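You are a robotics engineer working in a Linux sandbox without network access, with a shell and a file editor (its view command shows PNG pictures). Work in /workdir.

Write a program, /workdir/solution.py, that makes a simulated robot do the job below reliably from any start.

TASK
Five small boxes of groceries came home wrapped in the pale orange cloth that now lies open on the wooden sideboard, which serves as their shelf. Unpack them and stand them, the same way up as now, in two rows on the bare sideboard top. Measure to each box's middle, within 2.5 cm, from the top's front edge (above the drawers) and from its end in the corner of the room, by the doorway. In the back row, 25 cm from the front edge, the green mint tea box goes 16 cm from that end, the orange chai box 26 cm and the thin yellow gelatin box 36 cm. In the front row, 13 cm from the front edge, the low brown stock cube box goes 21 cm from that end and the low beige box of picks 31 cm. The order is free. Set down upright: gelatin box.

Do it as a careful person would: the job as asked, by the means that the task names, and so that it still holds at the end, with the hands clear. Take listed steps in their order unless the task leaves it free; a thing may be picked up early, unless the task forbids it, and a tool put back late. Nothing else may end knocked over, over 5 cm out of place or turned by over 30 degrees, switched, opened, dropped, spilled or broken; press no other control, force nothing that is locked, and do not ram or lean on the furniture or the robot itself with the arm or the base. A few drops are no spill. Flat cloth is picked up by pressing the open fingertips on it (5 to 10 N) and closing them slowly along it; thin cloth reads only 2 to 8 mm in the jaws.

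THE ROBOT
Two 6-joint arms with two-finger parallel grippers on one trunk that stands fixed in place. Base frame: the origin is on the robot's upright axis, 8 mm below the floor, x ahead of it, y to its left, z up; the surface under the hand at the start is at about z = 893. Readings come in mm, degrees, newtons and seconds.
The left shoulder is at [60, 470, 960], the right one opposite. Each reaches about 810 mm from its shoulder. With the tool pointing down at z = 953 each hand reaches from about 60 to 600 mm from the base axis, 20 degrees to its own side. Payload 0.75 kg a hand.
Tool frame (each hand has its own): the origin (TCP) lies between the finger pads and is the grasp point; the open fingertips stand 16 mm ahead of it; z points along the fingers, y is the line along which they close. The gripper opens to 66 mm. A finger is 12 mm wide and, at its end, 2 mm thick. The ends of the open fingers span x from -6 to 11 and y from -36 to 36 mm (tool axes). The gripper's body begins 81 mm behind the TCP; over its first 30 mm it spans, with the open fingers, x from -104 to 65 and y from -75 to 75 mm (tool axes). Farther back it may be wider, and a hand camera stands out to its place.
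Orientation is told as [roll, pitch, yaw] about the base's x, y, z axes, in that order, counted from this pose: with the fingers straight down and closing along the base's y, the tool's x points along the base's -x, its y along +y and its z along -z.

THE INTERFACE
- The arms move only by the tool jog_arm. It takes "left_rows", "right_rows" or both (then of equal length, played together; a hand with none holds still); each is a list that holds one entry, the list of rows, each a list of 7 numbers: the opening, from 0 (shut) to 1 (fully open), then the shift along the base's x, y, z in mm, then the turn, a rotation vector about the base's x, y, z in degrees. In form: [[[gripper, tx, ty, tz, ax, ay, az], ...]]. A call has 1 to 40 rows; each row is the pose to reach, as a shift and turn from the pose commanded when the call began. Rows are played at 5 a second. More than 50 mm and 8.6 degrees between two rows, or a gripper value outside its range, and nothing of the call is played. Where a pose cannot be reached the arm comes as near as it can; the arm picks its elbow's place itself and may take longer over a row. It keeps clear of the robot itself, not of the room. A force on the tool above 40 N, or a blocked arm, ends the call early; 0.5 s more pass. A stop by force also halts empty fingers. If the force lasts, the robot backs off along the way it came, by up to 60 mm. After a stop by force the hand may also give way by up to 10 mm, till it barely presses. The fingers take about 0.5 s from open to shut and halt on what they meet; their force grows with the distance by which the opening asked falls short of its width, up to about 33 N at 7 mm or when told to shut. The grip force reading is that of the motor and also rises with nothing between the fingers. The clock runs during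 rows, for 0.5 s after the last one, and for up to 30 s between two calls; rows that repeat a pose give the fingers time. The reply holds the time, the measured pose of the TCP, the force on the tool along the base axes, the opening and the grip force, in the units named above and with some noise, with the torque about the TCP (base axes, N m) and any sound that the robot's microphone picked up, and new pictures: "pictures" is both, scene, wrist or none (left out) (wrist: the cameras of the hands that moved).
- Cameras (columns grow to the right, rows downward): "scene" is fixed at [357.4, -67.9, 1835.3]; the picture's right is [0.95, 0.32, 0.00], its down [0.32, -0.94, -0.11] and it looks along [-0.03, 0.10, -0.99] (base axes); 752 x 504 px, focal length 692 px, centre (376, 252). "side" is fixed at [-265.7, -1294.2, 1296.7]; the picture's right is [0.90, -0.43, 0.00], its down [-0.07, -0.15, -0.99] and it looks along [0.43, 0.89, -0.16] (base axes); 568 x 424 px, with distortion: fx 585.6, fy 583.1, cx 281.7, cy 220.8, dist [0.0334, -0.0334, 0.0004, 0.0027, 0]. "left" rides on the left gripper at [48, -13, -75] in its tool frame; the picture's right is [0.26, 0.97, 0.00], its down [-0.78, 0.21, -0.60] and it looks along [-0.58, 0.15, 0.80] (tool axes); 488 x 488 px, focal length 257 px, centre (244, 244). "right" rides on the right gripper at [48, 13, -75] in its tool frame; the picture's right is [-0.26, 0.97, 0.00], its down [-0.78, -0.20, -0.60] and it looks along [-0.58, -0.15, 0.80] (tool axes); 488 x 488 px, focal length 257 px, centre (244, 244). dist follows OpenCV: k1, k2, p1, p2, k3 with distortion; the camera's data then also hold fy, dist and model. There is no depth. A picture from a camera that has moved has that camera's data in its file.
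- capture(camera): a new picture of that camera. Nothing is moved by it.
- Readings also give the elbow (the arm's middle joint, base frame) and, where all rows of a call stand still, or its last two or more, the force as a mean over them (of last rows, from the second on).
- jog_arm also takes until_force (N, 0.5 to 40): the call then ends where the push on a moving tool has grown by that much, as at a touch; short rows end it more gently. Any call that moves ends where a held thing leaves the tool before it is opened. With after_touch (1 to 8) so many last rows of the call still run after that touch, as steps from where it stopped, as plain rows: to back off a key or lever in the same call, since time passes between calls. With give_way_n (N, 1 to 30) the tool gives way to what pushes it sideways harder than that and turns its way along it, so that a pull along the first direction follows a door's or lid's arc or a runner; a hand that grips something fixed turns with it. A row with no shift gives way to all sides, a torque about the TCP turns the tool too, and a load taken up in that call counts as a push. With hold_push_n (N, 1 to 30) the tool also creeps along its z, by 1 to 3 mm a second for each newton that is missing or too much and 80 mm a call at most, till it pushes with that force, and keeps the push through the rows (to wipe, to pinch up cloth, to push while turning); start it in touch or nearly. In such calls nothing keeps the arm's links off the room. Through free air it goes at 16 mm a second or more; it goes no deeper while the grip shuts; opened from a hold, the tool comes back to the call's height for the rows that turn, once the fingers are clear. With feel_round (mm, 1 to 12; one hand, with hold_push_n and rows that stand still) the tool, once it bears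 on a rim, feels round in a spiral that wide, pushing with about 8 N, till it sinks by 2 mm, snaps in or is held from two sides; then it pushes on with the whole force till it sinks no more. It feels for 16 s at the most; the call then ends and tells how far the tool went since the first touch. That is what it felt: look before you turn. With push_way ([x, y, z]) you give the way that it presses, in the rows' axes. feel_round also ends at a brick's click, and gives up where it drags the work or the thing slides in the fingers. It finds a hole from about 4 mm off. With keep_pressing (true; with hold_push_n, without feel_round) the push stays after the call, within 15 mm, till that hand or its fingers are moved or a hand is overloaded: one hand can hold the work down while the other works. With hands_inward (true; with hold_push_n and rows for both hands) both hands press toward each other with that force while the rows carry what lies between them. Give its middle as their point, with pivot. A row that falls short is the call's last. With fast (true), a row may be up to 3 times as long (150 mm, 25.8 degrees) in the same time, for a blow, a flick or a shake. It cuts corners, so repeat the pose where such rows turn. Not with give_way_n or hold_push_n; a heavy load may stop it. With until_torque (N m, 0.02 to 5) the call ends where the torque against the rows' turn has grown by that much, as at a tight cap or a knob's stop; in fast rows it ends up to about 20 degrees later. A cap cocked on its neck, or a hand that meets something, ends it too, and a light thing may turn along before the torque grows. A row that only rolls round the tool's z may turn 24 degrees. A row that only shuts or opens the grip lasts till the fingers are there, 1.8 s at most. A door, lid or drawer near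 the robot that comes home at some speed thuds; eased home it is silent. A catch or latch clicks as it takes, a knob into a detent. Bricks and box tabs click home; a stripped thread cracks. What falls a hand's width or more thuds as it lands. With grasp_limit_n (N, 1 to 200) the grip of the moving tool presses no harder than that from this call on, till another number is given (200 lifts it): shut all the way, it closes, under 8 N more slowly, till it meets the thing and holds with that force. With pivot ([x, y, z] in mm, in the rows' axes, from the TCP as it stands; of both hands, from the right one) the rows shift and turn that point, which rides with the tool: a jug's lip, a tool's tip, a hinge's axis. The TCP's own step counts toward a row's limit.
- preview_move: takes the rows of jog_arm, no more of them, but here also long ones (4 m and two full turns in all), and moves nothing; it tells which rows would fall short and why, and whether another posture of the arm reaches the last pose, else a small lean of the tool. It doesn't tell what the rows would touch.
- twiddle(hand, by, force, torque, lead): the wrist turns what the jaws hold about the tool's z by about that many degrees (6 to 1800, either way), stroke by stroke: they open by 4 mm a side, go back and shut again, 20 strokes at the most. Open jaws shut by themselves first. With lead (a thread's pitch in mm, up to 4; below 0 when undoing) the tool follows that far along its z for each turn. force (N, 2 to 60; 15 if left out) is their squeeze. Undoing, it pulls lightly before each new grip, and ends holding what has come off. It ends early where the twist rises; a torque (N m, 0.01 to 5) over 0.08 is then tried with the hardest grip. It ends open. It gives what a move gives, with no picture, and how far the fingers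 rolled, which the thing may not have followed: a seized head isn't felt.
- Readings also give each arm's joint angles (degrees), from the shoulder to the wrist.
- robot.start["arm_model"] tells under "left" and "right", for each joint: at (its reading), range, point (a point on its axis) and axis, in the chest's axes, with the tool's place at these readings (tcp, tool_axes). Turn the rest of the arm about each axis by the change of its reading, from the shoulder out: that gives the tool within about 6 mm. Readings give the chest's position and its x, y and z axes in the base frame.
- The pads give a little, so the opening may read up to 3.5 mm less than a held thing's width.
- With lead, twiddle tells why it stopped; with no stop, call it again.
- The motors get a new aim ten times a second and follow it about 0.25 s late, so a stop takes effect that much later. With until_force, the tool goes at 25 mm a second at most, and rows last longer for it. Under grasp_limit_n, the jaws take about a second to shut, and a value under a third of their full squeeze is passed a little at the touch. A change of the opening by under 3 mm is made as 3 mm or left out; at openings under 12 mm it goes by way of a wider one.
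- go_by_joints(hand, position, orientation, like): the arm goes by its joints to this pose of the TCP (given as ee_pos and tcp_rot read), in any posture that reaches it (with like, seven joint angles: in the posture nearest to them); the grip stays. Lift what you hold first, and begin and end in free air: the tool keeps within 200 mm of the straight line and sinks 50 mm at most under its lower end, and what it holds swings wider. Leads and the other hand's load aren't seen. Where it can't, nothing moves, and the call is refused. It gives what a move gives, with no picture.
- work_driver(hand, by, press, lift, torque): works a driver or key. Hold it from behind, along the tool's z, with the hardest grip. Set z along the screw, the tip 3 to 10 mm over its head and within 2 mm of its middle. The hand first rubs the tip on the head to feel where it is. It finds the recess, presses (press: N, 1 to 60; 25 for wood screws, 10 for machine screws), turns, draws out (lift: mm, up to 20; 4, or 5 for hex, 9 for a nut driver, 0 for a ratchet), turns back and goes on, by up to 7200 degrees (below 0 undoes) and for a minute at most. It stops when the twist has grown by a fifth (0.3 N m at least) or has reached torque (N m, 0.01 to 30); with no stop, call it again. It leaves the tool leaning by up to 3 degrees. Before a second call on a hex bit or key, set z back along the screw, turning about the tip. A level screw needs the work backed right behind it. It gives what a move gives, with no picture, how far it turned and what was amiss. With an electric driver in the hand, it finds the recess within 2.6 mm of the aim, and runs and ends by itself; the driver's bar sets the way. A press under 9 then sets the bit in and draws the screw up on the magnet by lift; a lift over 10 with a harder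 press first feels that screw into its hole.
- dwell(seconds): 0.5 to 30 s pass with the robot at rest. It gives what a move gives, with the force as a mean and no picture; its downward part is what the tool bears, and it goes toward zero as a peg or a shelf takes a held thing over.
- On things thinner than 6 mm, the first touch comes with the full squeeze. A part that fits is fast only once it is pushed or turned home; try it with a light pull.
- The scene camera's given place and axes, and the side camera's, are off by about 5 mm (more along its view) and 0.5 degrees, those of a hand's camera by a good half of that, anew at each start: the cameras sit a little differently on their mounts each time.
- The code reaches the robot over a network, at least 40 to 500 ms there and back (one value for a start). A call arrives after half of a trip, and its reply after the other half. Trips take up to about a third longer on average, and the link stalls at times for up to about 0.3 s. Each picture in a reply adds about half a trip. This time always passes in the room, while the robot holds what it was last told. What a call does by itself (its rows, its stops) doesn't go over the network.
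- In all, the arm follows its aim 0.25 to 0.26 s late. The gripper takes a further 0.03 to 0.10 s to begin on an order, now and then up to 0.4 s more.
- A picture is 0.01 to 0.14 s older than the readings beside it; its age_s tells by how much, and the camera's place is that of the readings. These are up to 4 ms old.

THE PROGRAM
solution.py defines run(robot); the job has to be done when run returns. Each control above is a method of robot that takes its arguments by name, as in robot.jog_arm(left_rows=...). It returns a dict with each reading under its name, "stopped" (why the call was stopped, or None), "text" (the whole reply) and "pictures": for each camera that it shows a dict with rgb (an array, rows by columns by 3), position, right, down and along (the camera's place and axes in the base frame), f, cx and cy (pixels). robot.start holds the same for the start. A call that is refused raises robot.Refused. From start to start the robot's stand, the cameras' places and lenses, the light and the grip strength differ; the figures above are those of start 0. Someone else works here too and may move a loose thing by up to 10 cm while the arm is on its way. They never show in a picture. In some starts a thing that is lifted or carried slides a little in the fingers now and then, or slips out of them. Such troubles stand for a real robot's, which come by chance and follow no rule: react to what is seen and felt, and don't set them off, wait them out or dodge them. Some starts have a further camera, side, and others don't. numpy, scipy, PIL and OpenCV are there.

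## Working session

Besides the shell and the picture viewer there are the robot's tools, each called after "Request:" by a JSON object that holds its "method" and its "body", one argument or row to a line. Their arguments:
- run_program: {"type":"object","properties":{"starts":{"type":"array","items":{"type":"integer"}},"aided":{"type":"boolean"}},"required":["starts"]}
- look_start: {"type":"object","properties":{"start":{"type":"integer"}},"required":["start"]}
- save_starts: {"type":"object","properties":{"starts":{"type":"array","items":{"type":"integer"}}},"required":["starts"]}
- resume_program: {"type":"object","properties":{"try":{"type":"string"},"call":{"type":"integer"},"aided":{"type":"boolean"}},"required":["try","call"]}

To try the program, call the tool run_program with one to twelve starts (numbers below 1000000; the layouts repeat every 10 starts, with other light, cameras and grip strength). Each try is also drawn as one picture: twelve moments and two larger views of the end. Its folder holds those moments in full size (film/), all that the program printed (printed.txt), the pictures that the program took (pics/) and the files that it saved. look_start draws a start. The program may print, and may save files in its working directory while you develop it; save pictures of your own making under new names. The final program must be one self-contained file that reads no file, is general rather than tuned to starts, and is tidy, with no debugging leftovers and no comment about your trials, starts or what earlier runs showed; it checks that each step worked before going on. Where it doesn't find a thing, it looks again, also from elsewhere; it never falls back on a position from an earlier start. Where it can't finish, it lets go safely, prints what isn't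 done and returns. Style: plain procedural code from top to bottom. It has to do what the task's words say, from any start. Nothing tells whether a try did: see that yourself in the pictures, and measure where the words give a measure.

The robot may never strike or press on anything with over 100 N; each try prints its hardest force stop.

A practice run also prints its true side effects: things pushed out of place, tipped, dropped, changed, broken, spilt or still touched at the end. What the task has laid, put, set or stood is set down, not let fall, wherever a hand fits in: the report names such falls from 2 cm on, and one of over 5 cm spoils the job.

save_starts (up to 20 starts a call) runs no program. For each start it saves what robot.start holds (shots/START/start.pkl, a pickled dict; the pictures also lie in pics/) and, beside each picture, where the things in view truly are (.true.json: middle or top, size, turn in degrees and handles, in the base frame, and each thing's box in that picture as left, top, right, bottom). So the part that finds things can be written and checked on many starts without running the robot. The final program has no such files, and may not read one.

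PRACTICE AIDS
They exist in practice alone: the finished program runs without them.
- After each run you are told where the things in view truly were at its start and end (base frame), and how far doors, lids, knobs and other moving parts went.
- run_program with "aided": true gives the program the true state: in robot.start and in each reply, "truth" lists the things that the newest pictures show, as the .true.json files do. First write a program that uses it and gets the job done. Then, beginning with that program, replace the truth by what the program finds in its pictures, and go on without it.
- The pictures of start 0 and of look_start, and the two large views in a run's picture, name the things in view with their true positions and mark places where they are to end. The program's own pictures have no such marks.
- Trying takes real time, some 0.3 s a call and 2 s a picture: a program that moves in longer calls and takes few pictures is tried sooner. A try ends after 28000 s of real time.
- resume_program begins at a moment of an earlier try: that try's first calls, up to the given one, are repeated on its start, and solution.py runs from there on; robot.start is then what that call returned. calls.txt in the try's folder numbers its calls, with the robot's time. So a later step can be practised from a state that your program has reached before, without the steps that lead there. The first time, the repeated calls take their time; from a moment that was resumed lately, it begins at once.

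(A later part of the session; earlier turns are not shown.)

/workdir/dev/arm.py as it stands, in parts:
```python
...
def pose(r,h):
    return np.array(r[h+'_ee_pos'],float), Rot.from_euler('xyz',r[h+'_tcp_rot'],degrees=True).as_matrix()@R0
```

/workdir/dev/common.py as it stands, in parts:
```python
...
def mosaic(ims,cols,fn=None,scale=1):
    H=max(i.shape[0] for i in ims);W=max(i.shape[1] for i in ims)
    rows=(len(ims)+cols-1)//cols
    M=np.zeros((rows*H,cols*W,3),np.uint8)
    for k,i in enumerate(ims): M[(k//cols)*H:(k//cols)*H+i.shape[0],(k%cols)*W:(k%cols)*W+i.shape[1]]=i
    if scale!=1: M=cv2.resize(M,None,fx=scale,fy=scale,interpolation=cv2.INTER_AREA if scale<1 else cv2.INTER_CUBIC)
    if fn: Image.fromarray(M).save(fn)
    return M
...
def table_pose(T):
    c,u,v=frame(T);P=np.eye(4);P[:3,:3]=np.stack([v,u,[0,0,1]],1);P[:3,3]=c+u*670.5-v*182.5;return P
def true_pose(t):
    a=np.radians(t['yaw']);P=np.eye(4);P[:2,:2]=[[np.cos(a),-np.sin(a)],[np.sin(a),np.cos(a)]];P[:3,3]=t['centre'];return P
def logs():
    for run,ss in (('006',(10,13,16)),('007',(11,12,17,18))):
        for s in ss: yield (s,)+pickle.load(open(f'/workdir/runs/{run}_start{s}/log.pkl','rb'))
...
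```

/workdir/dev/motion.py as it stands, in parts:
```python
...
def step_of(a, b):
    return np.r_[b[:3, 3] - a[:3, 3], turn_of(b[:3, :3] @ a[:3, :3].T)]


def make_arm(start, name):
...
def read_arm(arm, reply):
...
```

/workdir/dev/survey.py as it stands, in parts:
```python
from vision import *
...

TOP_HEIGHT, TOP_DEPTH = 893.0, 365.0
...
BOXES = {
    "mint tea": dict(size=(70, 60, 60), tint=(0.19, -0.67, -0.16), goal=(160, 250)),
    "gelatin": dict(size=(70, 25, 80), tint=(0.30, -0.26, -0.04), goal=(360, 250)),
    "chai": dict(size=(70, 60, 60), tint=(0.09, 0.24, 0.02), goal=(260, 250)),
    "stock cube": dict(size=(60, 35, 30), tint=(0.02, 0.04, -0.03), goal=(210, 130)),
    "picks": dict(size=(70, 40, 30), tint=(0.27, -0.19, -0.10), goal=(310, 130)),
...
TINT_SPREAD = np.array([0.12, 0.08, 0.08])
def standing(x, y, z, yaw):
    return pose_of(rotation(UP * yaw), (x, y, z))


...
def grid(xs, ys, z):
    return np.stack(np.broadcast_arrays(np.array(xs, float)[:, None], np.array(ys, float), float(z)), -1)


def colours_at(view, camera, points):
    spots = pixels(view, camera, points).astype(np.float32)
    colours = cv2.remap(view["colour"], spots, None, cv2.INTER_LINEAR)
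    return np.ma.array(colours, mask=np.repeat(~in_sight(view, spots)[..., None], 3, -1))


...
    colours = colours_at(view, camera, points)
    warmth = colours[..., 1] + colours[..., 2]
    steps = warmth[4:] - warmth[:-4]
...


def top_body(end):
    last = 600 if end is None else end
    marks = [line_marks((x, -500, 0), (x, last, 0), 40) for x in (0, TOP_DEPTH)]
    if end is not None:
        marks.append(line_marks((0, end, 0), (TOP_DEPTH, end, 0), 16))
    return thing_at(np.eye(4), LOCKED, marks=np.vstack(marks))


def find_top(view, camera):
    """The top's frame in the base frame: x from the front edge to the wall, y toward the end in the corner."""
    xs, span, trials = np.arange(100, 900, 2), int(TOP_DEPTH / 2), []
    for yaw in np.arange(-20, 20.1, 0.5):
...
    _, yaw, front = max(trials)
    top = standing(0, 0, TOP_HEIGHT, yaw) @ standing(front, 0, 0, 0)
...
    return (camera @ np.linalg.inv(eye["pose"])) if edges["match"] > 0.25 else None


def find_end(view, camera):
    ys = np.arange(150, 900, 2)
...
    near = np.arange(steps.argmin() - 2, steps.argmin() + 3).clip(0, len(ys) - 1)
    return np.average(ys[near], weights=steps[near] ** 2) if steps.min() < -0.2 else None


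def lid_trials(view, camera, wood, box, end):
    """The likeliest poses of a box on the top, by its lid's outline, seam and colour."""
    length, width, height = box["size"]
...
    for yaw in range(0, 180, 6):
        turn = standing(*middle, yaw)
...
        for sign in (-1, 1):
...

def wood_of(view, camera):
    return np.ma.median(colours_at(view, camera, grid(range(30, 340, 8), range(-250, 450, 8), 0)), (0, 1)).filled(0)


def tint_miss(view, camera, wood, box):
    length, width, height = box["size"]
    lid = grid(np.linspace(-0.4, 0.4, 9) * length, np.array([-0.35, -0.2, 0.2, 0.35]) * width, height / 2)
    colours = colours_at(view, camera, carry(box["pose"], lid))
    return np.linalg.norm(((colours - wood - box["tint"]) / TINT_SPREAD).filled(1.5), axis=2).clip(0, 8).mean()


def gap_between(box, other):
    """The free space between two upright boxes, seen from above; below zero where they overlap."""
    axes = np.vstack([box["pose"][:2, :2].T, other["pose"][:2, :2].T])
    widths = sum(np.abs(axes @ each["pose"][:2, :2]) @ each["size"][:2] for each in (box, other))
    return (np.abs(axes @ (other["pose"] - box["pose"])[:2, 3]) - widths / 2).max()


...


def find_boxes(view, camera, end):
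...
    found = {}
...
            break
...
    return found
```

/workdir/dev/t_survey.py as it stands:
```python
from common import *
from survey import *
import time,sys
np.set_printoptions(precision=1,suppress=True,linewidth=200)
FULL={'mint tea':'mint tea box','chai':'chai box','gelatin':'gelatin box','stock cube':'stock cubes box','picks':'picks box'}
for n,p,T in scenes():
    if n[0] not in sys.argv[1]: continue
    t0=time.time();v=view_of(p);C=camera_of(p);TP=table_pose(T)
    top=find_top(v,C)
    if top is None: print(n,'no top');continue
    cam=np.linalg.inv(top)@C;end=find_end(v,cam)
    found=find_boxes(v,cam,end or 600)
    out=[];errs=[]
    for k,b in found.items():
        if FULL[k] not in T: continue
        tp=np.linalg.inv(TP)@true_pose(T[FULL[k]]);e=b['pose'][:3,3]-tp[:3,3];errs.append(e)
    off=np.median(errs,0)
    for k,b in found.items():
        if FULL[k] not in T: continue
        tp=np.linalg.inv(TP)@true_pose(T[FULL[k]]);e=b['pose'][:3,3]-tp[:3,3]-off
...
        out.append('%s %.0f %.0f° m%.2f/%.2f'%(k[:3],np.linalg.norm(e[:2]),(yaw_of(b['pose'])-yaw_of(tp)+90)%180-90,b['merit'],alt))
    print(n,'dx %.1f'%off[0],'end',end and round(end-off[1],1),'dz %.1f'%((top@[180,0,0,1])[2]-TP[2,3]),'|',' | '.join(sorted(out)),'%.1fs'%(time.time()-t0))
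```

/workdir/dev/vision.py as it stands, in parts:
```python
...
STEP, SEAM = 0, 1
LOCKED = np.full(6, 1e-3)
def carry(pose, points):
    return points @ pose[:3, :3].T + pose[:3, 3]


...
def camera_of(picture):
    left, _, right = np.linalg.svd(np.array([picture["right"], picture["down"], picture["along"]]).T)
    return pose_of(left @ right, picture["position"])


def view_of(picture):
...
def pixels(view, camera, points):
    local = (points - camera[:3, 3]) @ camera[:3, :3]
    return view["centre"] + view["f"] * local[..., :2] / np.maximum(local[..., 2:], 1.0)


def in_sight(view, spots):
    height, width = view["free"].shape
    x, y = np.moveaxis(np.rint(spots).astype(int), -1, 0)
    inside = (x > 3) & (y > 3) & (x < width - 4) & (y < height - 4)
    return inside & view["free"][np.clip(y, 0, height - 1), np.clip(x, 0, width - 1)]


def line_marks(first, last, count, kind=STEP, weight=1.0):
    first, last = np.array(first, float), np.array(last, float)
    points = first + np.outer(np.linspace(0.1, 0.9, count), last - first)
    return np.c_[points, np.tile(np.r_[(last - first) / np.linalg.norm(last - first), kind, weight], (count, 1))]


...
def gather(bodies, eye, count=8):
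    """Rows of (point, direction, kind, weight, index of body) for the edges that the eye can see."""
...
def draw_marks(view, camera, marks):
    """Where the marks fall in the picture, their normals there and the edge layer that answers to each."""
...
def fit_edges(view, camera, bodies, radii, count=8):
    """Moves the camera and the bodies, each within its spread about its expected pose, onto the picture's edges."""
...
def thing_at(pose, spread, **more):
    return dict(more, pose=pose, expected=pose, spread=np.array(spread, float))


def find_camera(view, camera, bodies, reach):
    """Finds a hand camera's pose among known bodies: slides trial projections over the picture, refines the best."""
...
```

View /workdir/v/a.png

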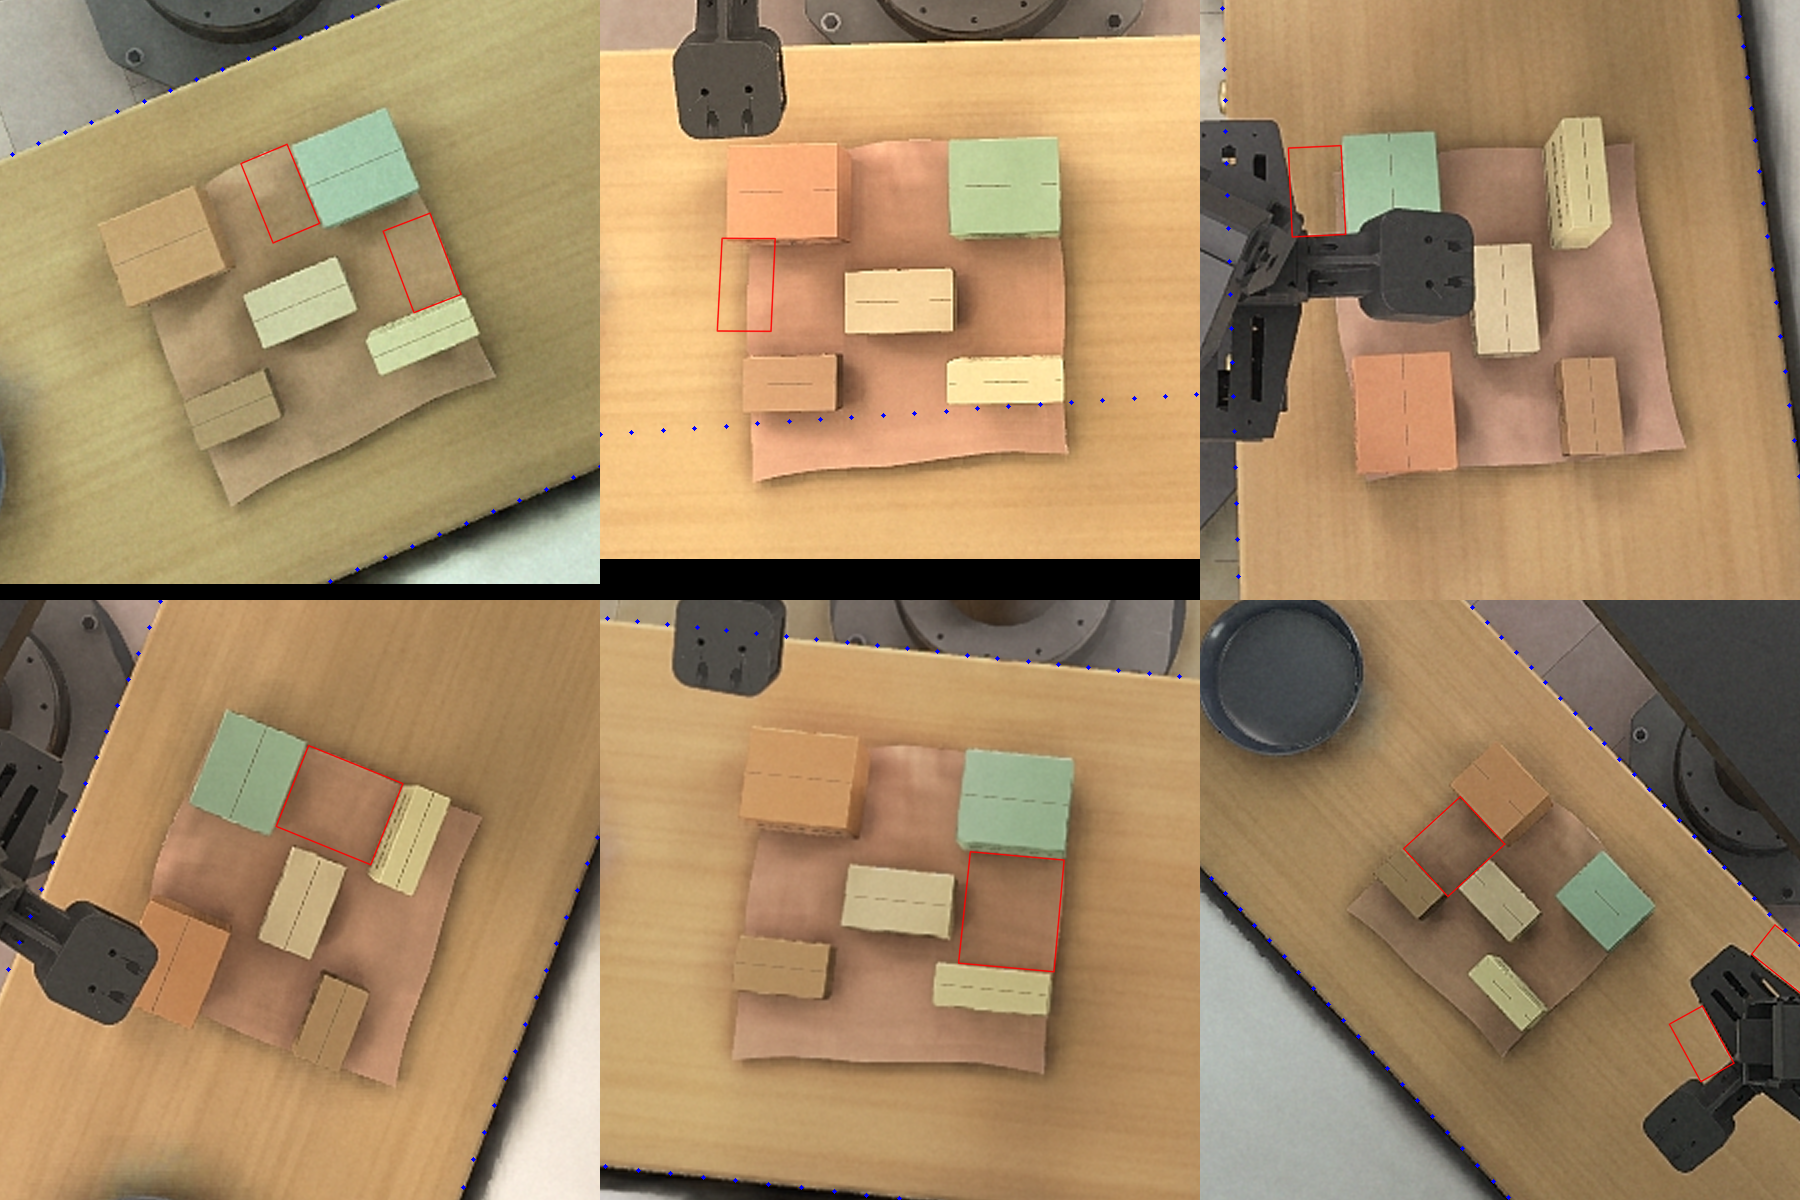

